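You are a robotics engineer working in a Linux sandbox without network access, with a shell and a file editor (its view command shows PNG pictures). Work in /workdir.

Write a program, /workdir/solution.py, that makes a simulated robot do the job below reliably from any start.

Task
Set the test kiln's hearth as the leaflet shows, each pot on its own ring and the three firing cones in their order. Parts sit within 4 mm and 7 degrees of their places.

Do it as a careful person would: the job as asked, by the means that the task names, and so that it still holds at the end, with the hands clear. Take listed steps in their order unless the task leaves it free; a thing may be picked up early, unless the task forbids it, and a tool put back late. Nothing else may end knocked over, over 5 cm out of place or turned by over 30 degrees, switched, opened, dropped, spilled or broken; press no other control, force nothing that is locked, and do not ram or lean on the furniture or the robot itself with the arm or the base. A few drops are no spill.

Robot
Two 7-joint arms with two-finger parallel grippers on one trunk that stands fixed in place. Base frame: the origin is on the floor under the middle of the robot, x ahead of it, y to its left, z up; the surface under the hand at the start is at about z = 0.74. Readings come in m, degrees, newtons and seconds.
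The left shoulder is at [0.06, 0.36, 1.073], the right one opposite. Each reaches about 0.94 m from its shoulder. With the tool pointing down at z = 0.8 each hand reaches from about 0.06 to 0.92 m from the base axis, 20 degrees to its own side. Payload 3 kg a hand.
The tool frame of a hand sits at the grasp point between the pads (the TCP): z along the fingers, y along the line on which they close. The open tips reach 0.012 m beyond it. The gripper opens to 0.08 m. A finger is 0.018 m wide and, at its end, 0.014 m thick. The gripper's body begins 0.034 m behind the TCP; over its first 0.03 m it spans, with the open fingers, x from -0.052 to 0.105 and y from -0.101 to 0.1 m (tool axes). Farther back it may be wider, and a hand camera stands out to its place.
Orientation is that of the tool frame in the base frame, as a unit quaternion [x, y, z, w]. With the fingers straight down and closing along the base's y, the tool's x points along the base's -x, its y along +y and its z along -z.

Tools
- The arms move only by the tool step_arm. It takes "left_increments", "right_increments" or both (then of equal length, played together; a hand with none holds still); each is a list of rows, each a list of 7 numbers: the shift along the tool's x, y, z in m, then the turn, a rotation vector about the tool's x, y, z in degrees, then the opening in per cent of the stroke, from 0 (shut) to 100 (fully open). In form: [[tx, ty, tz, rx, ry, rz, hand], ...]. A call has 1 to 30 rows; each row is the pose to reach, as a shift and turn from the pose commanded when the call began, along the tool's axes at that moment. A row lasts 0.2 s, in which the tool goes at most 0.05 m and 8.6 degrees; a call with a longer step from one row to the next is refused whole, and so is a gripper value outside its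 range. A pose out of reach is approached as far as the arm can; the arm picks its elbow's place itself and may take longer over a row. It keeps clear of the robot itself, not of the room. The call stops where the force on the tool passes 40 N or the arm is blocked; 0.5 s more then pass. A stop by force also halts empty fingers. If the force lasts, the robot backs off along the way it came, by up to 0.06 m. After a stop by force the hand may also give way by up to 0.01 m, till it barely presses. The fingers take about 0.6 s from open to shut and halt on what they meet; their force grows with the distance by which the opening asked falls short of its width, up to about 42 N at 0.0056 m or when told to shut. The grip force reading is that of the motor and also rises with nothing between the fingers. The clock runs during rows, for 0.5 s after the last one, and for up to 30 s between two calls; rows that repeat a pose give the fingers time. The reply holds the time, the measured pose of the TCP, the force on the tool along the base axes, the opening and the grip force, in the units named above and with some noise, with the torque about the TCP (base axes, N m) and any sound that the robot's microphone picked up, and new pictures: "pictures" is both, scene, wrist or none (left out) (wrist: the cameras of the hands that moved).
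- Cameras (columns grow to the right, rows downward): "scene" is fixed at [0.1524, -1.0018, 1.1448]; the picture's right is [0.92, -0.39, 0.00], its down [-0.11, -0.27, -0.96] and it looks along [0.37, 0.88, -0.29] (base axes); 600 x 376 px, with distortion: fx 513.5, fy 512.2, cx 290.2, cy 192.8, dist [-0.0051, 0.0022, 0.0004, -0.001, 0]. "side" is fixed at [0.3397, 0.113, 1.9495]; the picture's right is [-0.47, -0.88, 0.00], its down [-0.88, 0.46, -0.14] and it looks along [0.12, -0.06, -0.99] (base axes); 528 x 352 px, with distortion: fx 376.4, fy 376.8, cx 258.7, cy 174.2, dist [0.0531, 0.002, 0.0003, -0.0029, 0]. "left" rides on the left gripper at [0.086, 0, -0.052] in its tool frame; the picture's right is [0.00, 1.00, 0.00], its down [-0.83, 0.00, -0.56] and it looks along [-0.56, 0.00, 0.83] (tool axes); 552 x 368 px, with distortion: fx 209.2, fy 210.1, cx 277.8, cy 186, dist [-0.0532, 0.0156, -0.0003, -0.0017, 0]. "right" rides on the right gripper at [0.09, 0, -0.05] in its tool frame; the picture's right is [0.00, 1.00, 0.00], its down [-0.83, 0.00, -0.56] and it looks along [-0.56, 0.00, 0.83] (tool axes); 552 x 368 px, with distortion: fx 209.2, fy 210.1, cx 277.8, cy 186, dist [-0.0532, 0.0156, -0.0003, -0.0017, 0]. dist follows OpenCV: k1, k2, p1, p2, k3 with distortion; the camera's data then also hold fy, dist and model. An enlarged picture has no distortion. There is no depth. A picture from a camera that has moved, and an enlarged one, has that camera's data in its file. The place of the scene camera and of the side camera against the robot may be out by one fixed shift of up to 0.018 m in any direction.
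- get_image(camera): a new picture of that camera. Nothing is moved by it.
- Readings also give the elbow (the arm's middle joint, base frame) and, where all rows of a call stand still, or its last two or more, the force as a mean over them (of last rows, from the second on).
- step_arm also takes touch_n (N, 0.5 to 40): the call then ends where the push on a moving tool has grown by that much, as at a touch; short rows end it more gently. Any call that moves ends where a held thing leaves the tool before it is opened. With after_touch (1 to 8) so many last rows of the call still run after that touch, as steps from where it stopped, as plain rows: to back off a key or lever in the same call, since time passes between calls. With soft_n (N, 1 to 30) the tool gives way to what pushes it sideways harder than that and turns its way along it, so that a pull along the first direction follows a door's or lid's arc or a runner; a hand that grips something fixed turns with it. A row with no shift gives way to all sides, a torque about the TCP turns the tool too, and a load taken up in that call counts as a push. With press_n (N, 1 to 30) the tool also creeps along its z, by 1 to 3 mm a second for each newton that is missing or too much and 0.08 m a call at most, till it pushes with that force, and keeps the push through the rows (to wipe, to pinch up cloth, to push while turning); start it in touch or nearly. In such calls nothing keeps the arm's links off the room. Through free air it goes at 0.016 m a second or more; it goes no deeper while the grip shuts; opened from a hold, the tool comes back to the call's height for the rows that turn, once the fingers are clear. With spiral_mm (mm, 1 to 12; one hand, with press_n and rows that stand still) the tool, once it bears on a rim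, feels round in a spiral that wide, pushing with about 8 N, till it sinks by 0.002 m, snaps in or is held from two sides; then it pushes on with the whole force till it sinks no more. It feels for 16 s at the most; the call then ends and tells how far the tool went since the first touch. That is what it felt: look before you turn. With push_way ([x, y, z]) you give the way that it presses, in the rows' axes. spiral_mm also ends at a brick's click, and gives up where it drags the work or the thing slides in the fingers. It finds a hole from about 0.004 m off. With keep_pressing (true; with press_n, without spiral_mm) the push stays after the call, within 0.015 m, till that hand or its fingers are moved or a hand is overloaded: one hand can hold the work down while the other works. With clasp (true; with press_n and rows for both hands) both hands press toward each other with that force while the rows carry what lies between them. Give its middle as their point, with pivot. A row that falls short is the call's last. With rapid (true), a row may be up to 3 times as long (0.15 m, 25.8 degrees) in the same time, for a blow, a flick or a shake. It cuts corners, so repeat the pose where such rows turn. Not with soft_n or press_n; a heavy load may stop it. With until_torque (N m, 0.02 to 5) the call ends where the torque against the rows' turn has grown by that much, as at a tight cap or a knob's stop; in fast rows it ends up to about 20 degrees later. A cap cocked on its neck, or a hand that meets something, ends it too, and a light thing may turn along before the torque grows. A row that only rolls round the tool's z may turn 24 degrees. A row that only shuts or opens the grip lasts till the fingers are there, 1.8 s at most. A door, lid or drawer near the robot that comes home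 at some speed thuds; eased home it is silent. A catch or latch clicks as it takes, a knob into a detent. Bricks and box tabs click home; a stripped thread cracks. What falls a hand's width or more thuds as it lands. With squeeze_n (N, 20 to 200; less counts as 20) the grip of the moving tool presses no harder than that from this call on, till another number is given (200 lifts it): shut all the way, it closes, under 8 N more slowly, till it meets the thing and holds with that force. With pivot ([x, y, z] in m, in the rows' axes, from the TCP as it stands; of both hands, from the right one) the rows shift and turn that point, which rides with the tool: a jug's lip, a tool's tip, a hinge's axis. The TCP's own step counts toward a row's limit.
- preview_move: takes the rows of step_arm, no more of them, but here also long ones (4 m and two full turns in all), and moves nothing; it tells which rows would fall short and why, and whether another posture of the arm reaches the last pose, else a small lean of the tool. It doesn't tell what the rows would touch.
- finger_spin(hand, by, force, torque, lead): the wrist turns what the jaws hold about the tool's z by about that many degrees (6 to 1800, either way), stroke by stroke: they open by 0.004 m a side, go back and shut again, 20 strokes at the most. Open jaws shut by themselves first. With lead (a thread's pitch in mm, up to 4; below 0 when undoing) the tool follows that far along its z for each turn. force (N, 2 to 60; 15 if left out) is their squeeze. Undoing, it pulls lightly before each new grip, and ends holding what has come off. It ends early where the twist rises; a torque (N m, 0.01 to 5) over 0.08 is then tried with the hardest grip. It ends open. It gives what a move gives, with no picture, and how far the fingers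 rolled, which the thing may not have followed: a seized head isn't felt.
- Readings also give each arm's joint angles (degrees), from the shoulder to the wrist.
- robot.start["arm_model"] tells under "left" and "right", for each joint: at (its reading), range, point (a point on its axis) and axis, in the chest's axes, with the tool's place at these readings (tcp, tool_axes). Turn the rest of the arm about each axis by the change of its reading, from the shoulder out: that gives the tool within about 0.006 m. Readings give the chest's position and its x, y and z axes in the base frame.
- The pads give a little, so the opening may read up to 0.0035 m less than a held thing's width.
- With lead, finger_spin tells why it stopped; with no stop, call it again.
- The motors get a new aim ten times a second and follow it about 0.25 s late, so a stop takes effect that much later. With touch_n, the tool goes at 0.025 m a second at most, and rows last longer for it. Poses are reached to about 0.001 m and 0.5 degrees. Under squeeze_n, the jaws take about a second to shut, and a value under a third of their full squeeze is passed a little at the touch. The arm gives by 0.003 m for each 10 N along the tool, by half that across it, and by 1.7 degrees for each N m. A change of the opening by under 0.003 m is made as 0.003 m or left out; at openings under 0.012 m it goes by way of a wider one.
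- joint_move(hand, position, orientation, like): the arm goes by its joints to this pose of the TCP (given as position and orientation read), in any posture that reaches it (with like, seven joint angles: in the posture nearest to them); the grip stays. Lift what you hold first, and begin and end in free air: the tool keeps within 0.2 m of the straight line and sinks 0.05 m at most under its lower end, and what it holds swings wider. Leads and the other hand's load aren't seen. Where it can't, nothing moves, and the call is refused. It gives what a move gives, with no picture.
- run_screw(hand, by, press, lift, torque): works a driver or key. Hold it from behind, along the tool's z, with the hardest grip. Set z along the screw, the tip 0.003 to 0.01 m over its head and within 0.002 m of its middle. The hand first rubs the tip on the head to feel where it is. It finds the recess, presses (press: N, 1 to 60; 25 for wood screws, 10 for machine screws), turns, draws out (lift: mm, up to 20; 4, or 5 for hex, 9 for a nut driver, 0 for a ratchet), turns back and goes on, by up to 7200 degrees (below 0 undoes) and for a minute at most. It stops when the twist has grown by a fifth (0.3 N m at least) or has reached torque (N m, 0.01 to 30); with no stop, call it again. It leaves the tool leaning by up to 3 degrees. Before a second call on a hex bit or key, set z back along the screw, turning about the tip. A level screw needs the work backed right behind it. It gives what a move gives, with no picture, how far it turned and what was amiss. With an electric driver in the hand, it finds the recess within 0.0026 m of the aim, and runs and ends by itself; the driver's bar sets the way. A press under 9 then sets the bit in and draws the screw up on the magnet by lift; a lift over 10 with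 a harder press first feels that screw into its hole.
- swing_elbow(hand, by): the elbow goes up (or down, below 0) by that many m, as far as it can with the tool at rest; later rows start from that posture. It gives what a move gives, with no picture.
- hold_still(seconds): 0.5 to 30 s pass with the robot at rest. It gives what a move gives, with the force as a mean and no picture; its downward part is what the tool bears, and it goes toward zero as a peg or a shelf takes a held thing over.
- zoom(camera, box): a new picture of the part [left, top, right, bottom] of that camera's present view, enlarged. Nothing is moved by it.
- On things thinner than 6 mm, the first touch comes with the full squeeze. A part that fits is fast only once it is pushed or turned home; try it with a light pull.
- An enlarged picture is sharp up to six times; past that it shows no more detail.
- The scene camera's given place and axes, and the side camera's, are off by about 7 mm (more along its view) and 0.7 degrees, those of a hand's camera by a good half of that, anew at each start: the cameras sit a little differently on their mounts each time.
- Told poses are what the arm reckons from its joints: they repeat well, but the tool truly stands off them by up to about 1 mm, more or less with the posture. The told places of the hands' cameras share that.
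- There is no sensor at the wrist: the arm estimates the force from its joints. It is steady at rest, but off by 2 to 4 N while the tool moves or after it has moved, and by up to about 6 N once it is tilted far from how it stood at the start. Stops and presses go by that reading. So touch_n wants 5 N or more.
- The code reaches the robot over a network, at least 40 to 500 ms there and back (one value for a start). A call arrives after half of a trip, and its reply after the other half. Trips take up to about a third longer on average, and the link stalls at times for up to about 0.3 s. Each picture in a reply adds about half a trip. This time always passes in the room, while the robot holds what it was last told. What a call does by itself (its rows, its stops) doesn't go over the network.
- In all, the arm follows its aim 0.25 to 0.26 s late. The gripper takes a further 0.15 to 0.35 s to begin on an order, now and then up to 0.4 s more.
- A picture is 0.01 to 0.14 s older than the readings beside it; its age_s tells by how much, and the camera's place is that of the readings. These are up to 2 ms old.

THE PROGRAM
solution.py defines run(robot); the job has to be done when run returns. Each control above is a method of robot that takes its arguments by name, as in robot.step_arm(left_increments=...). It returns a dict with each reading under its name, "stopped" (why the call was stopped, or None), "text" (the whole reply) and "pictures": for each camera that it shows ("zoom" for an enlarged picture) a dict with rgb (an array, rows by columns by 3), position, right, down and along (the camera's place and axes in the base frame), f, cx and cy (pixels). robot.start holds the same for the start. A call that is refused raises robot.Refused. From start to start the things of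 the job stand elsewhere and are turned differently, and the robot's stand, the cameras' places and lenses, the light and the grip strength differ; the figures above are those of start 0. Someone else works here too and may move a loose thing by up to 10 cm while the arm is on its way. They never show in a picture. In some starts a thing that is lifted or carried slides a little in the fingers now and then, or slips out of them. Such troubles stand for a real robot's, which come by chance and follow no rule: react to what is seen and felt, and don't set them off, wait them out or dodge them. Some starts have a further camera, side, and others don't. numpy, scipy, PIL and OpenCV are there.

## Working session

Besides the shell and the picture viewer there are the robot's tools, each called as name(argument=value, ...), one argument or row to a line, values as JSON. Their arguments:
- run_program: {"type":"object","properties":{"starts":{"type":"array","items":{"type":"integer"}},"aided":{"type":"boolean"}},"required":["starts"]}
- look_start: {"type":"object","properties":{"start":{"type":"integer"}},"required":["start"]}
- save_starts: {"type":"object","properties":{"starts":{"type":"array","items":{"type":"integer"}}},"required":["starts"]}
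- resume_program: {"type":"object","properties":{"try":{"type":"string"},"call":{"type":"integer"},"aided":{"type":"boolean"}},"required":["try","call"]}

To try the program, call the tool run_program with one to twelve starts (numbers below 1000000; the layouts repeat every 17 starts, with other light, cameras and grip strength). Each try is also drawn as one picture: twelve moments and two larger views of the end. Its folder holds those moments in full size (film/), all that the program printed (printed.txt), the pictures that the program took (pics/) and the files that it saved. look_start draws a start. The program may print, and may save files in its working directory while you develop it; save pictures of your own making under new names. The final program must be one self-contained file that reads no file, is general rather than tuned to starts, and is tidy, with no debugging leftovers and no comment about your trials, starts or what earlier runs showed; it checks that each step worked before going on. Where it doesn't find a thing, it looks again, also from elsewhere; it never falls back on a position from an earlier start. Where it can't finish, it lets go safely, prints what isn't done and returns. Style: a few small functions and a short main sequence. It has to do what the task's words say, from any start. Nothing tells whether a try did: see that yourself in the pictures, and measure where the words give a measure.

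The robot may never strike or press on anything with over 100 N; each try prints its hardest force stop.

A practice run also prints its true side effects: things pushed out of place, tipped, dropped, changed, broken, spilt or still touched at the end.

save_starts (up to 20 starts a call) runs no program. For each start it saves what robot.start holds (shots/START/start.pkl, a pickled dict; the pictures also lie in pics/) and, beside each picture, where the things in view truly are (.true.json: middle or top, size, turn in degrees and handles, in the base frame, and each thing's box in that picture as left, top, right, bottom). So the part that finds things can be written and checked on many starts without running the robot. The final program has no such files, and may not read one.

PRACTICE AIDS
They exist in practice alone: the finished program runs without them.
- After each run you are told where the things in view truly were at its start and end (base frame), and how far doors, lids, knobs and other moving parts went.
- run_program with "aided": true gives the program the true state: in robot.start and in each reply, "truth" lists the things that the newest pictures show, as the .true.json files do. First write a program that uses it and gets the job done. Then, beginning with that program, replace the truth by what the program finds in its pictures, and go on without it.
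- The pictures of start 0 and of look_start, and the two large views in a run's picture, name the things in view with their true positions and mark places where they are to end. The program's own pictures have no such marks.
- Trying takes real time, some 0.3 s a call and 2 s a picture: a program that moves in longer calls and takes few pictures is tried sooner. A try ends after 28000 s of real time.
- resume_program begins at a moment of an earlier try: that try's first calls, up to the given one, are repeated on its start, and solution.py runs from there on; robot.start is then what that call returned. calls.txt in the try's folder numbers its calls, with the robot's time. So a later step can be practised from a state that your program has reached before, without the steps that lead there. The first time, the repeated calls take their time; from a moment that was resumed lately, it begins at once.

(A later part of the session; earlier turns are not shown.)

```bash
cd /workdir; cat src/a_model.py src/b_vision.py
```

```text
"""Sets the test kiln's hearth: props, pots, shelves, cone holder and cones, in the leaflet's order."""
import itertools
from contextlib import contextmanager, suppress
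from dataclasses import dataclass, field, replace
from functools import cache

import cv2
import numpy as np
from scipy.ndimage import gaussian_filter1d
from scipy.optimize import least_squares
from scipy.spatial.transform import Rotation

MM = 0.001
BENCH = 0.74
UP = np.array([0.0, 0.0, 1.0])


def turn(axis, degrees):
    return Rotation.from_euler(axis, degrees, degrees=True).as_matrix()


def spin(vector):
    return Rotation.from_rotvec(vector).as_matrix()


def unit(vector):
    return vector / (np.linalg.norm(vector) + 1e-12)


def wrap(angle, period=360):
    return (angle + period / 2) % period - period / 2


def compass(count):
    angles = np.arange(count) * 2 * np.pi / count
    return np.c_[np.cos(angles), np.sin(angles)]


def oblong(half_x, half_y):
    return np.array([(half_x, half_y), (-half_x, half_y), (-half_x, -half_y), (half_x, -half_y)], float)


def circle(x, y, radius):
    return (x, y) + radius * compass(32)


def border(x, y, half_x, half_y):
    corners = (x, y) + oblong(half_x, half_y)
    return np.concatenate([np.linspace(a, b, 12, endpoint=False) for a, b in zip(corners, np.roll(corners, -1, 0))])


# ---------------------------------------------------------------- the parts

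@dataclass(eq=False)
class Shape:
    """A stack of cross-sections (height, scale of the corners, rounding radius), in mm."""
    sections: list
    corners: np.ndarray = field(default_factory=lambda: np.zeros((1, 2)))
    period: int = 0                                # the turn after which it looks the same; 0 if round
    rims: list = field(default_factory=list)       # edges on its top face
    lines: list = field(default_factory=list)      # lines painted on its top face
    holes: list = field(default_factory=list)      # where other parts go into it

    def __post_init__(self):
        ways = compass(48)
        outermost = self.corners[np.argmax(ways @ self.corners.T, 1)]
        self.loops = MM * np.array([np.c_[scale * outermost + radius * ways, np.full(len(ways), z)]
                                    for z, scale, radius in self.sections])
        self.height, self.flat = self.loops[-1, 0, 2], self.period >= 180
        self.radius = np.linalg.norm(self.loops[..., :2], axis=2).max()

    def tilted(self, degrees, roll=0):
        """Its pose on level ground when it is tipped by that much, with its middle over the origin."""
        axes = turn('y', -degrees) @ turn('z', roll)
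        return Pose(-axes[:, 2] * (1, 1, 0) * self.height / 2 - (self.loops @ axes[2]).min() * UP, axes)


def prop_shape(body):
    return Shape([(0, 0, 15), (body - 1.4, 0, 15), (body, 0, 6.5), (body + 13.6, 0, 6.5), (body + 18.7, 0, 4)])


def slab(half_x, half_y, height, period, rims=(), lines=(), holes=()):
    return Shape([(0, 1, 0), (height, 1, 0)], oblong(half_x, half_y), period, rims, lines, holes)


PINS = [(60, -78), (60, 78), (-60, 0)]
BACK_RING, LEFT_RING, RIGHT_RING = RINGS = [(46, 0), (-44, 64), (-44, -64)]
JAR_RING, HOLDER_FRAME = (-22, 50), (0, -40)
CONE_HOLES, CONE_COLOURS = [(0, 26), (0, 0), (0, -26)], ('pink', 'yellow', 'green')
RACK_HOLES = [(0, 46.8), (0, 0), (0, -46.8)]
CONE_FOOT = 5 * MM

RING_LINES = [circle(*ring, 25.2) for ring in RINGS]
SHELF_RIMS = [circle(*pin, 8) for pin in PINS] + [border(0, 0, 82, 100)]
HEARTH = slab(100, 114, 40, 360, lines=RING_LINES)
MIDDLE_SHELF = slab(82, 100, 8, 360, SHELF_RIMS, RING_LINES)
TOP_SHELF = slab(82, 100, 8, 360, SHELF_RIMS, [circle(*JAR_RING, 25.2), border(*HOLDER_FRAME, 19.45, 41.4)])
HOLDER = slab(16, 39, 18, 180, [circle(*hole, 9.64) for hole in CONE_HOLES] + [border(0, 0, 16, 39)], holes=CONE_HOLES)
RACK = slab(17, 65, 18, 180, [circle(*hole, 10.2) for hole in RACK_HOLES] + [border(0, 0, 17, 65)], holes=RACK_HOLES)
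STAND = slab(41, 50, 35, 180)
TALL_PROP, SHORT_PROP = prop_shape(88), prop_shape(60)
BOTTLE = Shape([(0, 9.2, 8.1), (9, 12.4, 6.3), (42.7, 12.4, 6.3), (46, 10.5, 7.7), (62.7, 0, 8.7), (68.2, 0, 8.7),
                (74.7, 0, 10.5), (76, 0, 9.6)], oblong(1, 1), 90)
CUP = Shape([(0, 0, 17.7), (15.5, 0, 23.3), (23, 0, 24.3), (46, 0, 24.9)], rims=[circle(0, 0, 24.9), circle(0, 0, 20.7)])
JAR = Shape([(0, 0, 18.9), (14.3, 0, 23.9), (29.9, 0, 23.9), (38, 0, 20.9)], rims=[circle(0, 0, 17.1)], holes=[(0, 0)])
LID = Shape([(0, 0, 15), (7.2, 0, 15), (7.2, 0, 22.9), (9.5, 0, 22.9), (13, 0, 6.5), (26, 0, 6.5)])
CONE = Shape([(0, 9.2, 0), (60, 3.2, 0)], compass(3), 120)

# Log colour against the bench's blue: (red - green, green - blue, brightness), then the spread of each.
COLOURS = {
    'bench': ((0.00, 0.00, -0.1), (0.05, 0.05, 0.45)),
    'white': ((0.22, 0.22, 0.2), (0.04, 0.04, 0.60)),
    'brick': ((0.29, 0.30, 0.4), (0.04, 0.04, 0.45)),
    'tan': ((0.31, 0.39, 0.0), (0.06, 0.06, 0.50)),
    'brown': ((0.57, 0.58, -0.5), (0.10, 0.13, 0.45)),
    'black': ((0.50, 0.30, -1.35), (0.12, 0.11, 0.28)),
    'shade': ((0.35, 0.12, -1.9), (0.25, 0.12, 0.25)),
    'green': ((-0.09, 0.42, -0.25), (0.08, 0.12, 0.55)),
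    'blue': ((-0.17, -0.22, -0.5), (0.07, 0.07, 0.50)),
    'red': ((1.10, 0.45, -1.0), (0.22, 0.15, 0.55)),
    'yellow': ((0.44, 1.00, -0.5), (0.12, 0.25, 0.65)),
    'pink': ((0.62, 0.13, -0.15), (0.12, 0.07, 0.40)),
}
ALSO_LOOKS = {'tan': {'brick': 0.6}, 'brick': {'tan': 0.6}, 'white': {'brick': 0.3}, 'black': {'shade': 0.8},
              'brown': {'black': 0.4, 'shade': 0.4}, 'red': {'shade': 0.5, 'black': 0.2}, 'yellow': {'shade': 0.4}}


@dataclass(eq=False)
class Pose:
    at: np.ndarray = field(default_factory=lambda: np.zeros(3))
    axes: np.ndarray = field(default_factory=lambda: np.eye(3))

    def __matmul__(self, other):
        return Pose(self.world(other.at), self.axes @ other.axes)

    def __add__(self, shift):
        return Pose(self.at + shift, self.axes)

    def inverse(self):
        return Pose(-self.at @ self.axes, self.axes.T)

    def world(self, points):
        return self.at + points @ self.axes.T

    @property
    def upright(self):
        return self.axes[2, 2] > 0.99

    @property
    def fallen(self):
        return self.axes[2, 2] < 0.6

    @property
    def yaw(self):
        return np.degrees(np.arctan2(self.axes[1, 0], self.axes[0, 0]))


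@dataclass(eq=False)
class Thing(Pose):
    """A part; its place is the middle of its underside."""
    name: str = ''
    shape: Shape = None
    colour: str = ''

    @property
    def middle(self):
        return self.spot((0, 0), self.shape.height / 2)

    @property
    def shelf(self):
        return self.shape in (MIDDLE_SHELF, TOP_SHELF)

    @property
    def points(self):
        return self.world(self.shape.loops.reshape(-1, 3))

    def spot(self, xy, z=None):
        """A point given in mm on its top face (or at the height z), in the base frame."""
        return self.world(np.array([xy[0] * MM, xy[1] * MM, self.shape.height if z is None else z]))

    def moved(self, pose):
        return Thing(pose.at, pose.axes, self.name, self.shape, self.colour)

    def set(self, pose):
        self.at, self.axes = pose.at, pose.axes


def part(name, shape, colour):
    return Thing(name=name, shape=shape, colour=colour)


def turned(axis, degrees):
    return Pose(axes=turn(axis, degrees))


# ---------------------------------------------------------------- seeing

SEARCH_YAWS = {0: [0], 90: range(0, 90, 15), 120: range(0, 120, 15), 180: range(-90, 90, 6), 360: range(-45, 46, 3)}


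@dataclass
class Lens:
    """What is learnt about a hand's camera, for all its pictures."""
    mount: np.ndarray = field(default_factory=lambda: np.zeros(9))         # its shift and turn, and its arm's offset
    bench: np.ndarray = None                                               # the tone in which it shows the bench


class View:
    """A hand camera's picture."""

    def __init__(self, picture, lens, hand_parts):
        self.picture, self.lens, self.mount, self.hand_parts = picture, lens, lens.mount, hand_parts
        u, _, v = np.linalg.svd(np.array([picture['right'], picture['down'], picture['along']], float).T)
        self.told_axes = u @ v
        self.rgb = cv2.GaussianBlur(picture['rgb'].astype(np.float32), (0, 0), 0.7)
        self.likeness = {}

    @property
    def eye(self):
        return self.picture['position'] + self.told_axes @ self.mount[:3] + self.mount[6:]

    def project(self, points):
        local = (points - self.eye) @ (self.told_axes @ spin(self.mount[3:6]))
        x, y = (np.clip(local[..., k] / np.maximum(local[..., 2], 1e-3), -4, 4) for k in (0, 1))
        k1, k2, p1, p2, _ = self.picture.get('dist', [0] * 5)
        r = np.minimum(x * x + y * y, 3)
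        gain = 1 + k1 * r + k2 * r * r
        x, y = x * gain + 2 * p1 * x * y + p2 * (r + 2 * x * x), y * gain + p1 * (r + 2 * y * y) + 2 * p2 * x * y
        f = self.picture['f']
        return np.stack([self.picture['cx'] + f * x, self.picture['cy'] + self.picture.get('fy', f) * y], -1)

    def scale(self, point):
        """Pixels per metre at that point."""
        return self.picture['f'] / max((point - self.eye) @ self.told_axes[:, 2], 0.02)

    def clear(self, things=()):
        """1 where neither the hand nor one of these things is in the way."""
        mask = np.ones(self.rgb.shape[:2], np.float32)
        for solid in self.hand_parts + [thing.world(pair) for thing in things for pair in frusta(thing.shape)]:
            cv2.fillConvexPoly(mask, cv2.convexHull(self.project(solid).round().astype(np.int32)), 0)
        return cv2.erode(mask, np.ones((3, 3)))

    def like(self, colour):
        """How likely each pixel is to have that colour."""
        if not self.likeness:
            r, g, b = np.log(self.rgb + 12).transpose(2, 0, 1)
            tone = np.dstack([r - g, g - b, (r + g + b) / 3])
            if self.lens.bench is None:
                blueness = -tone[..., 0] - tone[..., 1]
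                self.lens.bench = np.median(tone[np.abs(blueness - np.percentile(blueness, 92)) < 0.05], 0)
            tone -= self.lens.bench
            odds = {name: np.exp(-0.5 * (((tone - mean) / spread) ** 2).sum(2)) for name, (mean, spread) in COLOURS.items()}
            total = sum(odds.values()) + 1e-3
            for name, value in odds.items():
                value = value + sum(weight * odds[other] for other, weight in ALSO_LOOKS.get(name, {}).items())
                self.likeness[name] = (value / total).astype(np.float32)
            line = cv2.morphologyEx(g, cv2.MORPH_BLACKHAT, np.ones((7, 7)))
            self.likeness['line'] = np.clip(line / 0.15, 0, 1)
        return self.likeness[colour]

    def coloured(self, thing, colour, known):
        """The share of that colour in the picture where the thing should be; nan if it is mostly out of sight."""
        hiding = [other for other in known if hides(other, thing, self)]
        shown = self.clear(hiding) - self.clear(hiding + [thing])
        whole = cv2.contourArea(cv2.convexHull(self.project(thing.points).astype(np.float32)))
        return (self.like(colour) * shown).sum() / shown.sum() if shown.sum() > 0.4 * whole + 30 else np.nan


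def frusta(shape):
    return [np.r_[low, high] for low, high in zip(shape.loops, shape.loops[1:])]


def sample(image, pixels):
    return cv2.remap(image, pixels.astype(np.float32), None, cv2.INTER_LINEAR)


def plan_view(views, masks, colour, grid, z):
    """The views laid over each other on the plane at height z: the colour's summed likeness and the number of views."""
    points = np.dstack([grid, np.full(grid.shape[:2], z)])
    total = sum(sample(np.dstack([view.like(colour) * mask, mask]), view.project(points)) for view, mask in zip(views, masks))
    return total[..., 0], total[..., 1]


def cuts(thing):
    """Level cuts through the thing: the height of each and its outline about the thing's place."""
    loops = thing.shape.loops
    starts, ends = (thing.world(np.r_[along, around].reshape(-1, 3))
                    for along, around in ((loops[:-1], loops), (loops[1:], np.roll(loops, 1, 1))))
    low, high = np.sort([starts[:, 2], ends[:, 2]], 0)
    shares = [0.999] if thing.shape.flat and thing.upright else [0.08, 0.3, 0.5, 0.72, 0.94]
    for z in low.min() + (high.max() - low.min()) * np.array(shares):
        a, b = (points[(low < z) & (z <= high)] for points in (starts, ends))
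        crossings = a + (b - a) * ((z - a[:, 2]) / (b - a)[:, 2])[:, None]
        yield z, cv2.convexHull((crossings - thing.at)[:, :2].astype(np.float32))[:, 0]


def stencils(thing, cut, yaw, cell, half):
    """Patterns (colour, sign, cells) that the thing leaves in the plan view at the height of that cut."""
    def drawn(loops, width):
        cells = np.zeros((2 * half + 1,) * 2, np.float32)
        for loop in loops:
            corners = [(16 * (half + (loop @ turn('z', yaw)[:2, :2].T)[:, ::-1] / cell)).round().astype(np.int32)]
            cv2.polylines(cells, corners, True, 1, width, shift=4) if width else cv2.fillPoly(cells, corners, 1, shift=4)
        return cells
    shape, inside = thing.shape, drawn([cut], 0)
    around = cv2.dilate(inside, cv2.getStructuringElement(cv2.MORPH_ELLIPSE, (int(0.016 / cell) | 1,) * 2)) - inside
    if shape in (HOLDER, RACK) and thing.upright:
        holes = drawn([MM * rim for rim in shape.rims[:3]], 0)
        return [(thing.colour, 1, inside - holes), (thing.colour, -0.5, around), (thing.colour, -0.5, holes)]
    patterns = [(thing.colour, 1, inside), (thing.colour, -0.7, around)]
    if shape.lines:
        patterns += [('line', 2, drawn([MM * line for line in shape.lines], 2)), ('line', -2, inside)]
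    return patterns


def search(thing, views, span, known=(), cell=0.003):
    """Slides and turns the thing on its level, within span. Returns where it best explains the views' colours."""
    levels, foot = list(cuts(thing)), thing.points[:, 2].min()
    known = [other for other in known if not (thing.shape is CONE and other.shape.holes)]
    masks = [view.clear([other for other in known if other.points[:, 2].max() > foot + 0.002]) for view in views]
    half = int((max(np.linalg.norm(cut, axis=1).max() for _, cut in levels) + 0.012) / cell)
    xs, ys = (thing.at[k] + cell * np.arange(-n, n + 1) for k, n in enumerate((np.array(span) / cell).astype(int) + half))
    grid = np.stack(np.meshgrid(xs, ys, indexing='ij'), -1)
    places = grid[half:-half, half:-half]
    places = np.dstack([places, np.full(places.shape[:2], thing.at[2])])
    yaws = SEARCH_YAWS[thing.shape.period] if thing.upright else range(0, 360, 12)
    scores = np.zeros((len(yaws), *places.shape[:2]))
    for z, cut in levels:
        plans = {colour: plan_view(views, masks, colour, grid, z) for colour in [thing.colour] + ['line'] * bool(thing.shape.lines)}
        for k, yaw in enumerate(yaws):
            for colour, sign, cells in stencils(thing, cut, yaw, cell, half):
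                likeness, seen = (cv2.matchTemplate(layer, cells / cells.sum(), cv2.TM_CCORR) for layer in plans[colour])
                scores[k] += sign * likeness / (seen + 0.15) / len(levels)
    for other in known:
        scores[:, gaps(places + 0.003 * UP, other) < 0.002] = -1
    found = []
    while len(found) < 5 and scores.max() > (0.45 * found[0][0] if found else 0.03):
        k, i, j = np.unravel_index(scores.argmax(), scores.shape)
        found.append((scores[k, i, j], thing.moved(Pose(places[i, j], turn('z', yaws[k]) @ thing.axes))))
        scores[:, np.linalg.norm(places - places[i, j], axis=2) < 0.016] = -1
    return found


def find(thing, poses, views, span, known=()):
    """Sets the thing to where colours and edges show it, resting as in one of the poses and within span of it.
    A block whose holes are seen counts for more than its outline alone. Returns whether there is such a place."""
    guesses = [(0.7 * score + 0.25 * (pose.upright and thing.shape.flat), guess)
               for pose in poses for score, guess in search(thing.moved(pose), views, span, known)]
    best = 0
    for merit, guess in sorted(guesses, key=lambda guess: -guess[0])[:6 + len(poses)]:
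        square = np.isclose(guess.axes[2, 2], round(guess.axes[2, 2]))        # it stands or lies flat, and doesn't lean
        share = fit(guess, views, None if square else (5, 5, 4, 10, 10, 10), known)
        if share > 0.55 and merit + 0.1 * square + share > best:
            best = merit + 0.1 * square + share
            thing.set(guess)
    return best


def gaps(points, thing):
    """How far each point is from the thing and from the space under it."""
    local = (points - thing.at) @ thing.axes
    corner = np.abs(thing.shape.loops[..., :2]).max((0, 1))
    if thing.shape.flat:
        aside = np.linalg.norm(np.maximum(np.abs(local[..., :2]) - corner, 0), axis=-1)
    else:
        aside = np.maximum(np.linalg.norm(local[..., :2], axis=-1) - thing.shape.radius, 0)
    return np.hypot(aside, np.maximum(local[..., 2] - thing.shape.height, 0))


def outline(thing, view):
    """Points of the thing (in its own frame) that lie on its silhouette, with the picture's normals there."""
    solids = frusta(thing.shape)
    step = min(view.scale(thing.at) * 0.002 * (1 + 20 * thing.shape.radius), 25)
    hulls, points, normals, owners = [], [], [], []
    for k, solid in enumerate(solids):
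        pixels = view.project(thing.world(solid)).astype(np.float32)
        order = cv2.convexHull(pixels, returnPoints=False)[:, 0]
        order = np.r_[order, order[0]]
        hulls.append(pixels[order])
        sides = np.diff(hulls[-1], axis=0)
        run = np.r_[0, np.cumsum(np.linalg.norm(sides, axis=1))]
        stops = np.arange(step / 2, run[-1], step)
        side = sides[np.searchsorted(run, stops) - 1]
        points.append(np.stack([np.interp(stops, run, solid[order, axis]) for axis in range(3)], 1))
        normals.append(np.c_[side[:, 1], -side[:, 0]] / np.linalg.norm(side, axis=1)[:, None])
        owners += [k] * len(stops)
    points, normals = np.concatenate(points), np.concatenate(normals)
    pixels = view.project(thing.world(points)) + 0.5 * normals
    shown = [all(k == owner or cv2.pointPolygonTest(hull, tuple(pixel), False) < 0 for k, hull in enumerate(hulls))
             for pixel, owner in zip(pixels, owners)]
    return points[shown], normals[shown]


def features(thing, view):
    """Silhouette, rims and painted lines: points in the thing's frame, normals in the picture, and which are lines."""
    shape, eye, loops = thing.shape, thing.inverse().world(view.eye), []
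    if thing.upright or eye[2] > shape.height:
        loops = [np.c_[MM * loop, np.full(len(loop), shape.height)] for loop in (*shape.rims, *shape.lines)]
    elif eye[2] < 0 and not shape.period:
        loops = shape.loops[:1]
    from_above = shape.flat and thing.upright and eye[2] > 0.085
    found = [] if from_above else [(*outline(thing, view), False)]
    for k, points in enumerate(loops):
        pixels = view.project(thing.world(points))
        along = np.roll(pixels, -1, 0) - np.roll(pixels, 1, 0)
        normals = np.c_[along[:, 1], -along[:, 0]] / (np.linalg.norm(along, axis=1)[:, None] + 1e-9)
        found.append((points, normals, k >= len(loops) - len(shape.lines)))
    return (np.concatenate([f[0] for f in found]), np.concatenate([f[1] for f in found]),
            np.concatenate([np.full(len(f[0]), f[2]) for f in found]))


class Trace:
    """How strongly the picture shows an edge or a line at each offset across each of a thing's features."""

    def __init__(self, thing, view, mask, reach, floor=0):
        points, normals, painted = features(thing, view)
        pixels = view.project(thing.world(points))
        seen = (sample(mask, pixels[None])[0] > 0.99) & (thing.world(points)[:, 2] > floor)
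        self.view, self.points, self.normals, self.pixels = view, points[seen], normals[seen], pixels[seen]
        self.scale = view.scale(thing.world(points.mean(0)))
        self.offsets = np.arange(-1, 1.001, 1 / 40) * (reach + 4 / self.scale)
        self.strength = np.zeros((seen.sum(), len(self.offsets)))
        if seen.any():
            colours = sample(view.rgb, self.pixels[:, None] + self.scale * self.offsets[:, None] * self.normals[:, None])
            pitch = self.offsets[1] - self.offsets[0]
            blur = max(0.8 / self.scale, reach / 12)
            slope = gaussian_filter1d(colours, blur / pitch, axis=1, order=1) * blur / pitch
            grey = slope.mean(2, keepdims=True)
            edge = np.linalg.norm(grey + 2.5 * (slope - grey), axis=2)
            blur = max(blur, 0.0007) / pitch
            line = gaussian_filter1d(colours[..., 1], blur, axis=1) - gaussian_filter1d(colours[..., 1], 2.5 * blur, axis=1)
            contrast = np.where(painted[seen, None], np.maximum(-line, 0), edge) / (colours.mean((1, 2))[:, None] + 30)
            self.strength = contrast / (contrast + 0.05)

    def shifts(self, thing):
        """How far each feature has moved across itself, in metres, if the thing is there."""
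        return ((self.view.project(thing.world(self.points)) - self.pixels) * self.normals).sum(1) / self.scale

    def score(self, shifts):
        index = np.rint((shifts - self.offsets[0]) / (self.offsets[1] - self.offsets[0])).astype(int)
        return self.strength[np.arange(len(self.points)), np.clip(index, 0, len(self.offsets) - 1)].sum(-1)

    def peaks(self):
        """The offset of the strongest near edge of each feature, and its strength."""
        rows = np.arange(len(self.points))
        crest = (self.strength > np.roll(self.strength, 1, 1)) & (self.strength >= np.roll(self.strength, -1, 1))
        merit = (self.strength * crest * np.exp(-2 * (self.offsets / self.offsets[-1]) ** 2))[:, 1:-1]
        k = merit.argmax(1) + 1
        before, top, after = (self.strength[rows, k + j] for j in (-1, 0, 1))
        between = np.clip(0.5 * (before - after) / np.minimum(before - 2 * top + after, -1e-9), -1, 1)
        return self.offsets[k] + between * (self.offsets[1] - self.offsets[0]), top * crest[rows, k]


def nudged(thing, twist, frame):
    """The thing after a small shift and turn in that frame."""
    return thing.moved(frame @ Pose(twist[:3], spin(twist[3:])) @ frame.inverse() @ thing)


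def fit(thing, views, play, known=(), frame=None):
    """Lays the thing's edges on those in the views. play bounds the shift (mm) and turn (degrees) about the
    frame's axes; without it, the thing stays on its level. Returns the share of its features that were found."""
    frame, level = frame or Pose(thing.middle), None if play else thing.at[2]
    play = play or (5, 5, 1, 0, 0, 10 * bool(thing.shape.period or not thing.upright))
    play = np.r_[MM * np.array(play[:3], float), np.radians(play[3:])]
    masks = [view.clear([other for other in known if hides(other, thing, view)]) for view in views]
    floor = max((other.spot((0, 0))[2] - 0.001 for other in known if other.shape.holes and not gaps(thing.at, other)), default=0)
    draws = np.random.default_rng(0).uniform(-1, 1, (3000, 6))
    lever = thing.shape.radius if thing.upright else thing.shape.height / 2
    state, share = np.zeros(6), 0
    for width in (1, 0.3, 0.1, 0, 0, 0):
        here = nudged(thing, state * play, frame)
        reach = max(1.2 * width * (play[:3].max() + play[3:].max() * lever), 0.001)
        traces = [trace for trace in (Trace(here, view, mask, reach, floor) for view, mask in zip(views, masks)) if len(trace.points)]
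        if sum(len(trace.points) for trace in traces) < 12:
            return 0
        slopes = [np.array([trace.shifts(nudged(thing, (state + 0.01 * unit) * play, frame)) for unit in np.eye(6)]) / 0.01
                  for trace in traces]
        if width:
            tries = width * draws
            scores = sum(trace.score(tries @ slope) for trace, slope in zip(traces, slopes))
            state = state + tries[np.argmax(scores * (1 - 0.03 * ((state + tries) ** 2 * (play > 0)).sum(1)))]
            continue
        offsets, strength = (np.concatenate(part) for part in zip(*(trace.peaks() for trace in traces)))
        noise = np.concatenate([np.full(len(trace.points), 0.0002 + 0.3 / trace.scale) for trace in traces])
        slope, step = np.concatenate(slopes, 1).T / noise[:, None], np.zeros(6)
        for _ in range(5):
            misfit = offsets / noise - slope @ step
            weights = strength / (1 + misfit ** 2)
            step = np.linalg.solve(slope.T * weights @ slope + 4 * np.eye(6), slope.T * weights @ (offsets / noise) - 4 * state)
        state, share = state + step, np.mean((np.abs(misfit) < 2) & (strength > 0.25))
    seen = nudged(thing, state * play, frame)
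    thing.set(seen + (level - seen.at[2]) * UP if level else seen)
    return share


def hides(other, thing, view):
    """Whether the other thing may stand between the camera and the thing."""
    nearer = np.linalg.norm((other.at - view.eye)[:2]) < np.linalg.norm((thing.at - view.eye)[:2]) + 0.02
    own, its = thing.points[:, 2], other.points[:, 2]
    return its.min() > max(own.max() - 0.015, own.min() + 0.002) or (nearer and its.max() > own.min() + 0.02)
```

```bash
cd /workdir; cat src/c_arm.py src/d_plan.py
```

```text
# ---------------------------------------------------------------- moving

DOWN = np.diag([-1.0, 1.0, -1.0])
SIDES = {'left': 1, 'right': -1}
WIDE_OPEN = 0.08
UPPER_ARM, FOREARM = 0.327, 0.393


class Trouble(Exception):
    """A step did not work."""


class Blocked(Trouble):
    """An arm met something on its way."""

    def __init__(self, arm, pose, how):
        super().__init__(f'the {arm.side} arm {how}')
        self.arm, self.pose = arm, pose


class OutOfReach(Blocked):
    """An arm's joints don't take it to a pose."""


class Lost(Trouble):
    """A part is not where it was thought to be."""

    def __init__(self, thing, how):
        super().__init__(f'the {thing.name} {how}')
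        self.thing = thing


def pointing(at, yaw=0, lean=0):
    """A tool pose with the fingers down, turned by yaw and leaning toward that yaw."""
    return Pose(np.array(at, float), turn('z', yaw) @ turn('y', -lean) @ DOWN)


def alike(one, other, metres, degrees):
    return np.linalg.norm(one.at - other.at) < metres and np.trace(one.axes.T @ other.axes) > 1 + 2 * np.cos(np.radians(degrees))


def block(xs, ys, zs):
    return MM * np.array(list(itertools.product(xs, ys, zs)), float)


def hand_outline(opening):
    """Convex solids in the tool frame that cover what a hand's camera sees of its own hand."""
    half = opening / 2 / MM
    solids = [block((-30, 30), (-104, 104), (-44, -34))]
    for s in (1, -1):
        solids.append(block((-10, 10), (s * (half - 1), s * (half + 16)), (-7, 13)))
        solids.append(np.r_[block((-11, 11), (s * (half + 3), s * (half + 18)), [-6]),
                            block((-13, 13), (s * half, s * (half + 29)), (-36, -22))])
    return solids


class Arm:
    def __init__(self, robot, side):
        self.robot, self.side, self.sign = robot, side, SIDES[side]
        self.reading = robot.start
        self.shoulder = np.array(robot.start['chest position']) + robot.start['arm_model'][side]['point'][0]
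        self.grip, self.load = WIDE_OPEN, None
        self.lens = Lens()
        camera, back = robot.start['pictures'][side], self.pose.inverse()
        self.camera = dict(camera, position=back.world(np.array(camera['position'])),
                           **{key: back.axes @ camera[key] for key in ('right', 'down', 'along')})

    @property
    def pose(self):
        return Pose(self.reading[self.side + '_position'] + self.lens.mount[6:],
                    Rotation.from_quat(self.reading[self.side + '_orientation']).as_matrix())

    @property
    def opening(self):
        return self.reading[self.side + '_opening']

    def bearing(self, at):
        return np.degrees(np.arctan2(*(at - self.shoulder)[1::-1]))

    def forearm(self, pose):
        """With the tool at this pose and the elbow up: the wrist joint's place, the way back along the forearm,
        and the way to the side on which the forearm runs past the wrist."""
        along = pose.axes[:, 2]
        flange = pose.at - 0.207 * along
        back = direct = unit(self.shoulder - flange)
        for _ in range(2):
            way = back + 0.3 * direct
            inward = unit(way - way @ along * along)
            wrist = flange + 0.088 * inward
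            line, span = unit(self.shoulder - wrist), np.linalg.norm(self.shoulder - wrist)
            rise = np.arccos(min((span ** 2 + FOREARM ** 2 - UPPER_ARM ** 2) / (2 * span * FOREARM), 1)) + 0.21
            back = np.cos(rise) * line + np.sin(rise) * unit(UP - line[2] * line)
        return wrist, back, self.sign * np.cross(inward, along)

    def stretch(self, pose):
        """The distance from shoulder to wrist."""
        return np.linalg.norm(self.forearm(pose)[0] - self.shoulder)

    def twist(self, pose):
        """How far the last joint is turned from the middle of its range."""
        x, y, _ = pose.inverse().world(self.forearm(pose)[0])
        return wrap(self.sign * np.degrees(np.arctan2(y, x)) + 45)

    def unwound(self, pose):
        """The pose as (x, y, z, tilt about x, tilt about y, yaw), the yaw counted within the wrist's range."""
        axis = np.cross(pose.axes[:, 2], UP)
        tilt = unit(axis) * np.arctan2(np.linalg.norm(axis), -pose.axes[2, 2])
        ahead = spin(-tilt) @ -pose.axes[:, 0]
        middle = self.bearing(pose.at) + self.sign * (self.twist(pose) - 45)
        return np.r_[pose.at, np.degrees(tilt[:2]), middle + wrap(np.degrees(np.arctan2(ahead[1], ahead[0])) - middle)]

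    def between(self, start, end, step):
        """Poses from start to end, at most step (m) apart and turning the way that the wrist allows."""
        a, b = self.unwound(start), self.unwound(end)
        count = int(max(np.linalg.norm((b - a)[:3]) / step, (np.linalg.norm((b - a)[3:5]) + abs(b - a)[5]) / min(7, 300 * step)))
        return [Pose(x[:3], spin(np.r_[np.radians(x[3:5]), 0]) @ turn('z', x[5]) @ DOWN) for x in np.linspace(a, b, count + 2)[1:]]

    def rows(self, poses, grips):
        """The poses as steps from here, their turns counted on past half a round."""
        rows, last = [], np.zeros(3)
        for step, grip in zip((self.pose.inverse() @ pose for pose in poses), grips):
            short = Rotation.from_matrix(step.axes).as_rotvec(degrees=True)
            last = min(short, short - 360 * unit(short), key=lambda way: np.linalg.norm(way - last))
            rows.append(np.r_[step.at, last, min(grip / 0.0008, 100)].tolist())
        return {self.side + '_increments': rows}

    def follow(self, poses, grips, **options):
        """Runs through the poses, one a row, with the load following. Only a touch that is felt for may end it early."""
        for first in range(0, len(poses), 24):
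            start, rows, self.grip = self.pose, poses[first:first + 24], grips[first:first + 24][-1]
            self.reading = self.robot.step_arm(**self.rows(rows, grips[first:]), **options)
            stopped, load = self.reading['stopped'] or '', self.load
            if load:
                load.set(self.pose @ start.inverse() @ load)
                if self.opening < 0.002 or 'left the tool' in stopped:
                    self.load = None
                    raise Lost(load, 'slipped from the fingers')
            if stopped and 'touch_n' not in options:
                raise Blocked(self, self.pose, 'was ' + stopped)
            if stopped:
                return
            if not alike(self.pose, rows[-1], 0.015, 6):
                raise OutOfReach(self, poses[-1], 'fell short')

    def go(self, *stops, grip=None, step=0.04, **options):
        """Goes in straight lines through the stops."""
        path = [self.pose]
        for stop in stops:
            path += self.between(path[-1], stop, step)
        self.follow(path[1:] + path[-1:], [self.grip if grip is None else grip] * len(path), **options)

    def settle(self, pose, within):
        """Comes down to the pose, again from a little higher while the hand ends up beside it."""
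        for _ in range(4):
            self.go(pose + 0.005 * UP, pose, step=0.004, touch_n=7)
            if self.reading['stopped'] or np.linalg.norm((self.pose.at - pose.at)[:2]) < within:
                return

    def straighten(self):
        """Brings the elbow back into the upright plane through the hand, which stays where it is."""
        joints, bearing = self.reading[self.side + '_joint angles'], self.bearing(self.pose.at)
        if max(abs(joints[2]), abs(joints[4])) > 7:
            like = [-self.sign * bearing, -27, 0, 145, 0, 62, self.twist(self.pose) - 45]
            self.reading = self.robot.joint_move(hand=self.side, position=self.reading[self.side + '_position'],
                                                 orientation=self.reading[self.side + '_orientation'], like=like)

    def set_grip(self, opening, **options):
        self.load = None
        self.follow([self.pose] * 3, [opening] * 3, **options)

    def can_reach(self, *stops):
        path = [self.pose]
        for stop in stops:
            path += self.between(path[-1], stop, 0.04)[::-12][::-1]
        try:
            return 'short' not in self.robot.preview_move(**self.rows(path[1:], [self.grip] * len(path)))['text']
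        except self.robot.Refused:
            return True

    def look(self, at=None, radius=None):
        """A picture from this hand; enlarged, if given a place and the radius to be shown around it."""
        hand = [self.pose.world(solid) for solid in hand_outline(self.opening)]
        if at is None:
            return View(self.robot.get_image(camera=self.side)['pictures'][self.side], self.lens, hand)
        own, local = View(self.camera, self.lens, []), self.pose.inverse().world(at)
        size = np.array(self.camera['rgb'].shape[1::-1])
        half = size / 2 * np.clip(2 * radius * own.scale(local) / size[1], 1 / 6, 1)
        middle = np.clip(own.project(local), half, size - half)
        box = [int(edge) for edge in np.r_[middle - half, middle + half]]
        return View(self.robot.zoom(camera=self.side, box=box)['pictures']['zoom'], self.lens, hand)


# ---------------------------------------------------------------- keeping clear

CELL, CORNER, CELLS = 0.0025, np.array([0.05, -1.0]), (560, 800)
MARGINS = {0.003: np.inf, 0.006: 4, 0.010: 2, 0.016: 1}           # the cost of coming that close to something


def shell(xs, ys, zs):
    points = block(xs, ys, zs)
    return points[((points == points.min(0)) | (points == points.max(0))).any(1)]


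BALL = np.array([(*(np.cos(rise) * way), np.sin(rise)) for rise in np.radians([-80, -60, -40, -20, 0]) for way in compass(14)])
FOREARM_BALLS = MM * np.array([(0, -5, 66), (0, 40, 66), (0, 80, 66), (50, 82, 58), (100, 82, 55), (150, 70, 60),
                               (200, 35, 72), (250, 0, 75)])        # back from the wrist, aside, radius
PALM = np.r_[shell((-26, -13, 0, 13, 26), range(-90, 91, 9), (-34, -48, -62, -78, -95)),
             block((-24, -12, 0, 12, 24), (-101, 101), (-40, -52, -66, -80)),
             shell((-53, -40), (-16, -5, 5, 16), (-42, -55, -70)),
             block(range(36, 80, 9), (-6, 6), [-50]),
             shell(range(76, 117, 10), (-19, -6, 6, 19), range(-78, -35, 14)),
             [(*(0.058 * way), z) for way in compass(28) for z in np.arange(-0.26, -0.115, 0.02)]]


@cache
def finger_points(opening):
    half = opening / 2 / MM
    return np.concatenate([block((-9, -3, 3, 9), s * (half + np.array(ys)), [z]) for s in (1, -1) for z, ys in (
        (12, (0, 7, 14)), (4, (0, 15)), (-4, (0, 16)), (-12, (6, 21)), (-20, (10, 19, 27)), (-28, (10, 27)))])


def arm_points(arm, pose):
    """Points on the palm, the wrist and the underside of the forearm."""
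    wrist, back, aside = arm.forearm(pose)
    balls = wrist + FOREARM_BALLS[:, :2] @ (back, aside)
    return np.r_[pose.world(PALM), (balls[:, None] + FOREARM_BALLS[:, 2, None, None] * BALL).reshape(-1, 3)]


def surface(thing):
    """Points all over the thing, for clearance."""
    loops = thing.shape.loops
    if thing.shape.flat:
        return thing.world(shell(*np.linspace(loops.min((0, 1)), loops.max((0, 1)), 12).T / MM))
    return thing.world(np.linspace(loops[:-1, ::3], loops[1:, ::3], 7).reshape(-1, 3))


def disc(radius, cell=CELL):
    return cv2.getStructuringElement(cv2.MORPH_ELLIPSE, (2 * round(radius / cell) + 1,) * 2)


class Relief:
    """The heights of the room and of the things in it, widened by each of the margins."""

    def __init__(self, room, things):
        heights = np.zeros(CELLS, np.float32)
        for solid in sorted((thing.world(pair) for thing in things for pair in frusta(thing.shape)), key=lambda s: s[:, 2].max()):
            corners = (16 * (solid[:, :2] - CORNER)[:, ::-1] / CELL).round().astype(np.int32)
            cv2.fillConvexPoly(heights, cv2.convexHull(corners), solid[:, 2].max(), shift=4)
        self.widened = {margin: cv2.dilate(np.maximum(heights, room), disc(margin - CELL / 2)) for margin in MARGINS}

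    def depth(self, points, margin):
        """How far the deepest of the points lies under the relief."""
        i, j = np.clip(np.rint((points[:, :2] - CORNER) / CELL), 0, np.array(CELLS) - 1).astype(int).T
        return (self.widened[margin][i, j] - points[:, 2]).max()

    def cost(self, arm, pose, opening):
        """How awkward the pose is for the arm; infinite if it is out of reach or touches something."""
        fingers = pose.world(finger_points(opening))
        if self.depth(fingers, min(MARGINS)) > -0.001 or np.linalg.norm(pose.at - 0.207 * pose.axes[:, 2] - arm.shoulder) > 0.8:
            return np.inf
        stretch, twist = arm.stretch(pose), abs(arm.twist(pose))
        if stretch > 0.712 or twist > 146:
            return np.inf
        cost = 100 * max(stretch - 0.68, 0) + 2 * max(stretch - 0.5, 0) + 0.03 * max(twist - 110, 0) + 0.002 * twist
        for points, headroom in ((arm_points(arm, pose), 1), (fingers, 0)):
            cost += next((price for margin, price in MARGINS.items() if self.depth(points, margin) > -headroom * margin - 0.001), 0)
        return cost


# ---------------------------------------------------------------- choosing grasps

@dataclass
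class Grip:
    tips: float                    # height of the finger tips on the part
    width: float                   # of the part there
    spare: float                   # how much wider the fingers open to take it
    yaws: tuple = (0,)             # of the hand against the part
    centre: tuple = (0, 0)         # between the fingers
    cost: float = 0
    roll: float = 0                # of the hand about its own axis


def endwise(length, radius):
    """A grip on both ends of a fallen part, that far from its axis."""
    return Grip(length / 2 - 0.0085, length, 0.012, centre=(radius, 0), cost=5, roll=90)


ANY_SIDE = tuple(range(0, 90, 15))
GRIPS = {
    TALL_PROP: [Grip(0.066, 0.030, 0.022)],
    SHORT_PROP: [Grip(0.038, 0.030, 0.022), Grip(0.046, 0.030, 0.012, cost=3)],
    BOTTLE: [Grip(0.062, 0.018, 0.022, ANY_SIDE), Grip(0.066, 0.018, 0.014, ANY_SIDE, cost=3)],
    CUP: [Grip(0.028, 0.048, 0.018), Grip(0.034, 0.048, 0.010, cost=3)],
    JAR: [Grip(0.012, 0.047, 0.018), Grip(0.019, 0.047, 0.010, cost=3)],
    LID: [Grip(0.0145, 0.013, 0.022)],
    HOLDER: [Grip(0.005, 0.0315, 0.018, (90,)),
             *(Grip(0.009, 0.0315, 0.010, (90,), (0, y), 2 + 100 * abs(y)) for y in (0, 0.022, -0.022)),
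             *(Grip(0.010, 0.0775, 0.0025, (0,), (x, 0), 9 + 200 * abs(x)) for x in (0, 0.008, -0.008))],
    CONE: [Grip(0.027, 0.0084, 0.012, (90, 270), (0.0014, 0)), Grip(0.039, 0.0072, 0.012, (90, 270), (0.0012, 0), 3)],
}
FALLEN_GRIPS = {
    TALL_PROP: [Grip(0.060, 0.030, 0.016), Grip(0.060, 0.030, 0.006, cost=3), Grip(0.030, 0.030, 0.010, cost=2),
                Grip(0.004, 0.030, 0.010, cost=4), Grip(0.090, 0.013, 0.006, cost=5)],
    SHORT_PROP: [Grip(0.037, 0.030, 0.016), Grip(0.037, 0.030, 0.006, cost=3), Grip(0.006, 0.030, 0.010, cost=3),
                 Grip(0.062, 0.013, 0.006, cost=4), endwise(0.0593, 0.017)],
    BOTTLE: [Grip(0.059, 0.018, 0.018, ANY_SIDE), Grip(0.020, 0.037, 0.012, cost=2)],
    CUP: [Grip(0.024, 0.048, 0.016), Grip(0.024, 0.048, 0.006, cost=3), endwise(0.046, 0.0175)],
    JAR: [Grip(0.014, 0.047, 0.016), Grip(0.014, 0.047, 0.006, cost=3), endwise(0.038, 0.016)],
    LID: [Grip(-0.003, 0.0455, 0.014)],
    HOLDER: [Grip(-0.001, 0.0775, 0.0025, centre=(0.004, 0))],
    CONE: [Grip(0.028, 0.007, 0.016, centre=(0.0095, 0))],
}
RIGHTS = {TALL_PROP: 8, SHORT_PROP: 12, BOTTLE: 15, CUP: 26, JAR: 30, LID: 56, HOLDER: 40, CONE: 4}    # tilts from which it drops onto its foot
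LEANS = (0, 8, -12, 16, 24, -24, 32, -36, 40)
SIDE_LEANS = sorted((sign * lean for lean in range(34, 150, 8) for sign in (-1, 1)), key=lambda lean: abs(abs(lean) - 66))
ENGAGES = {TALL_PROP: 0.012, SHORT_PROP: 0.011, LID: 0.007, CONE: 0.013}        # how far it slides onto a pin or into a hole


@dataclass
class Plan:
    cost: float
    arm: Arm
    grip: Grip
    pick: Pose             # the tool in the part's frame when it is taken
    place: Pose            # the tool in the goal's frame when it is let go

    @property
    def sideways(self):
        return self.pick.axes[2, 2] > -0.6


def holding(grip, yaw, lean):
    """The tool in the part's frame, with the middle of the pads on the part's axis."""
    tool = pointing((*grip.centre, grip.tips + 0.0085 * np.abs(turn('y', lean)[0]).sum()), yaw, lean)
    return tool @ Pose(-0.0035 * UP, turn('z', grip.roll))


def easiest(arm, relief, pose, holds, opening):
    """The cheapest of the holds on a part in that pose, with its cost. The fingers should close on a level."""
    costs = [relief.cost(arm, tool, opening) + 6 * abs(tool.axes[2, 1]) for tool in (pose @ hold for hold in holds)]
    return min(costs), holds[np.argmin(costs)]


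def plans(arms, relief, thing, goal):
    """The ways to take the thing and set it on the goal, best first. A fallen thing is taken from the side."""
    rolls = [turned('z', angle) for angle in range(0, 360, thing.shape.period or 15)]
    plumb = goal.inverse() @ Pose(thing.moved(goal).middle)
    ends, found = rolls if goal.fallen else [plumb @ roll @ plumb.inverse() for roll in rolls], []
    grips, leans = (FALLEN_GRIPS[thing.shape], SIDE_LEANS) if thing.fallen else (GRIPS[thing.shape], LEANS)
    for grip, lean, arm in itertools.product(grips, leans, arms):
        awkward = grip.cost + 0.08 * abs(abs(lean) - abs(leans[0])) + 0.5 * (lean < 0)
        if sum(plan.cost < awkward for plan in found) > 3 or (grip.roll and abs(lean) != 90):
            continue
        for yaw in grip.yaws:
            hold = holding(grip, yaw + 180 * (thing.fallen and lean > 0), lean)
            if hold.inverse().world(thing.shape.loops)[..., 2].min() < -0.031:             # it would meet the palm
                continue
            picking, pick = easiest(arm, relief, thing, [roll @ hold for roll in rolls], grip.width + grip.spare)
            if picking < np.inf:
                placing, place = easiest(arm, relief, goal, [end @ hold for end in ends], grip.width + min(grip.spare, 0.012))
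                if placing < np.inf:
                    found.append(Plan(awkward + picking + placing, arm, grip, pick, place))
    return sorted(found, key=lambda plan: plan.cost)


@dataclass
class ShelfPlan:
    cost: float
    arm: Arm
    slant: float           # of the fingers, away from the robot
    hold: Pose             # the tool in the shelf's frame
    lane: np.ndarray = None        # points that the hand and the shelf sweep over


def hinged(y, degrees):
    """A turn about the line along x that runs through this y."""
    return Pose(np.array([0, y, 0])) @ turned('x', degrees) @ Pose(np.array([0, -y, 0]))


def shelf_holding(side, slant, offset):
    """The tool in a shelf's frame: level, with the finger tips 22 mm in from the edge at that side."""
    axes = turn('x', -90 * side) @ turn('y', -slant) @ DOWN
    return Pose(np.array([offset, side * 0.078, 0.004]) - 0.012 * axes[:, 2], axes)


def levering(shelf, plan):
    """Tool poses and openings that bring one finger under the shelf's edge and lever it up on its stand."""
    side, steeper, path = plan.arm.sign, 0.16 * plan.slant, []
    for lifted, slope, opening, back in ((0, 42, 0.08, 0.045), (0, 42, 0.08, 0), (5, 38, 0.066, 0), (10, 33, 0.047, 0),
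                                         (15, 28, 0.03, 0), (21, 22, 0.016, 0)):
        early = 1 - lifted / 21
        tool = plan.hold + (0, -side * (0.007 - MM * steeper * early), opening / 2 - 0.004) + -back * plan.hold.axes[:, 2]
        path.append((shelf @ hinged(-0.05 * side, side * lifted) @ hinged(0.1 * side, side * (slope + steeper * early - lifted)) @ tool, opening))
    return path


def landing(goal, side):
    """The shelf resting on the far prop, its held edge still a little high so that the palm clears the hearth."""
    return goal @ hinged(-0.078 * side, 3.5 * side)


def leaving(goal, plan):
    """Tool poses and openings that let the shelf down and draw the fingers off it."""
    side = plan.arm.sign
    tilted = goal @ hinged(0.1 * side, 12 * side) @ plan.hold + 0.008 * UP
    return [(pose, 0.038) for pose in (landing(goal, side) @ plan.hold, tilted, tilted + -0.035 * tilted.axes[:, 2])]


def shelf_plans(arm, room, things, shelf, goal):
    """The ways to take the shelf by its outer edge and lay it on the goal, best first."""
    relief, found = Relief(np.where(room > BENCH + 0.01, room, 0), things), []
    for slant, offset in itertools.product((0, 10, 18, 26, 34, 42), (-0.008, 0.004, 0.016)):
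        plan = ShelfPlan(0.1 * slant + 50 * abs(offset - 0.004), arm, slant, shelf_holding(arm.sign, slant, offset))
        paths = levering(shelf, plan), leaving(goal, plan)
        plan.cost += sum(max(relief.cost(arm, pose, opening) for pose, opening in path) for path in paths)
        if plan.cost < np.inf:
            swept = [np.r_[arm_points(arm, pose), pose.world(finger_points(opening))] for pose, opening in sum(paths, [])]
            plan.lane = np.concatenate(swept + [shelf.world(block(range(-87, 88, 6), range(-110, 111, 10), [-25]))])
            found.append(plan)
    return sorted(found, key=lambda plan: plan.cost)
```

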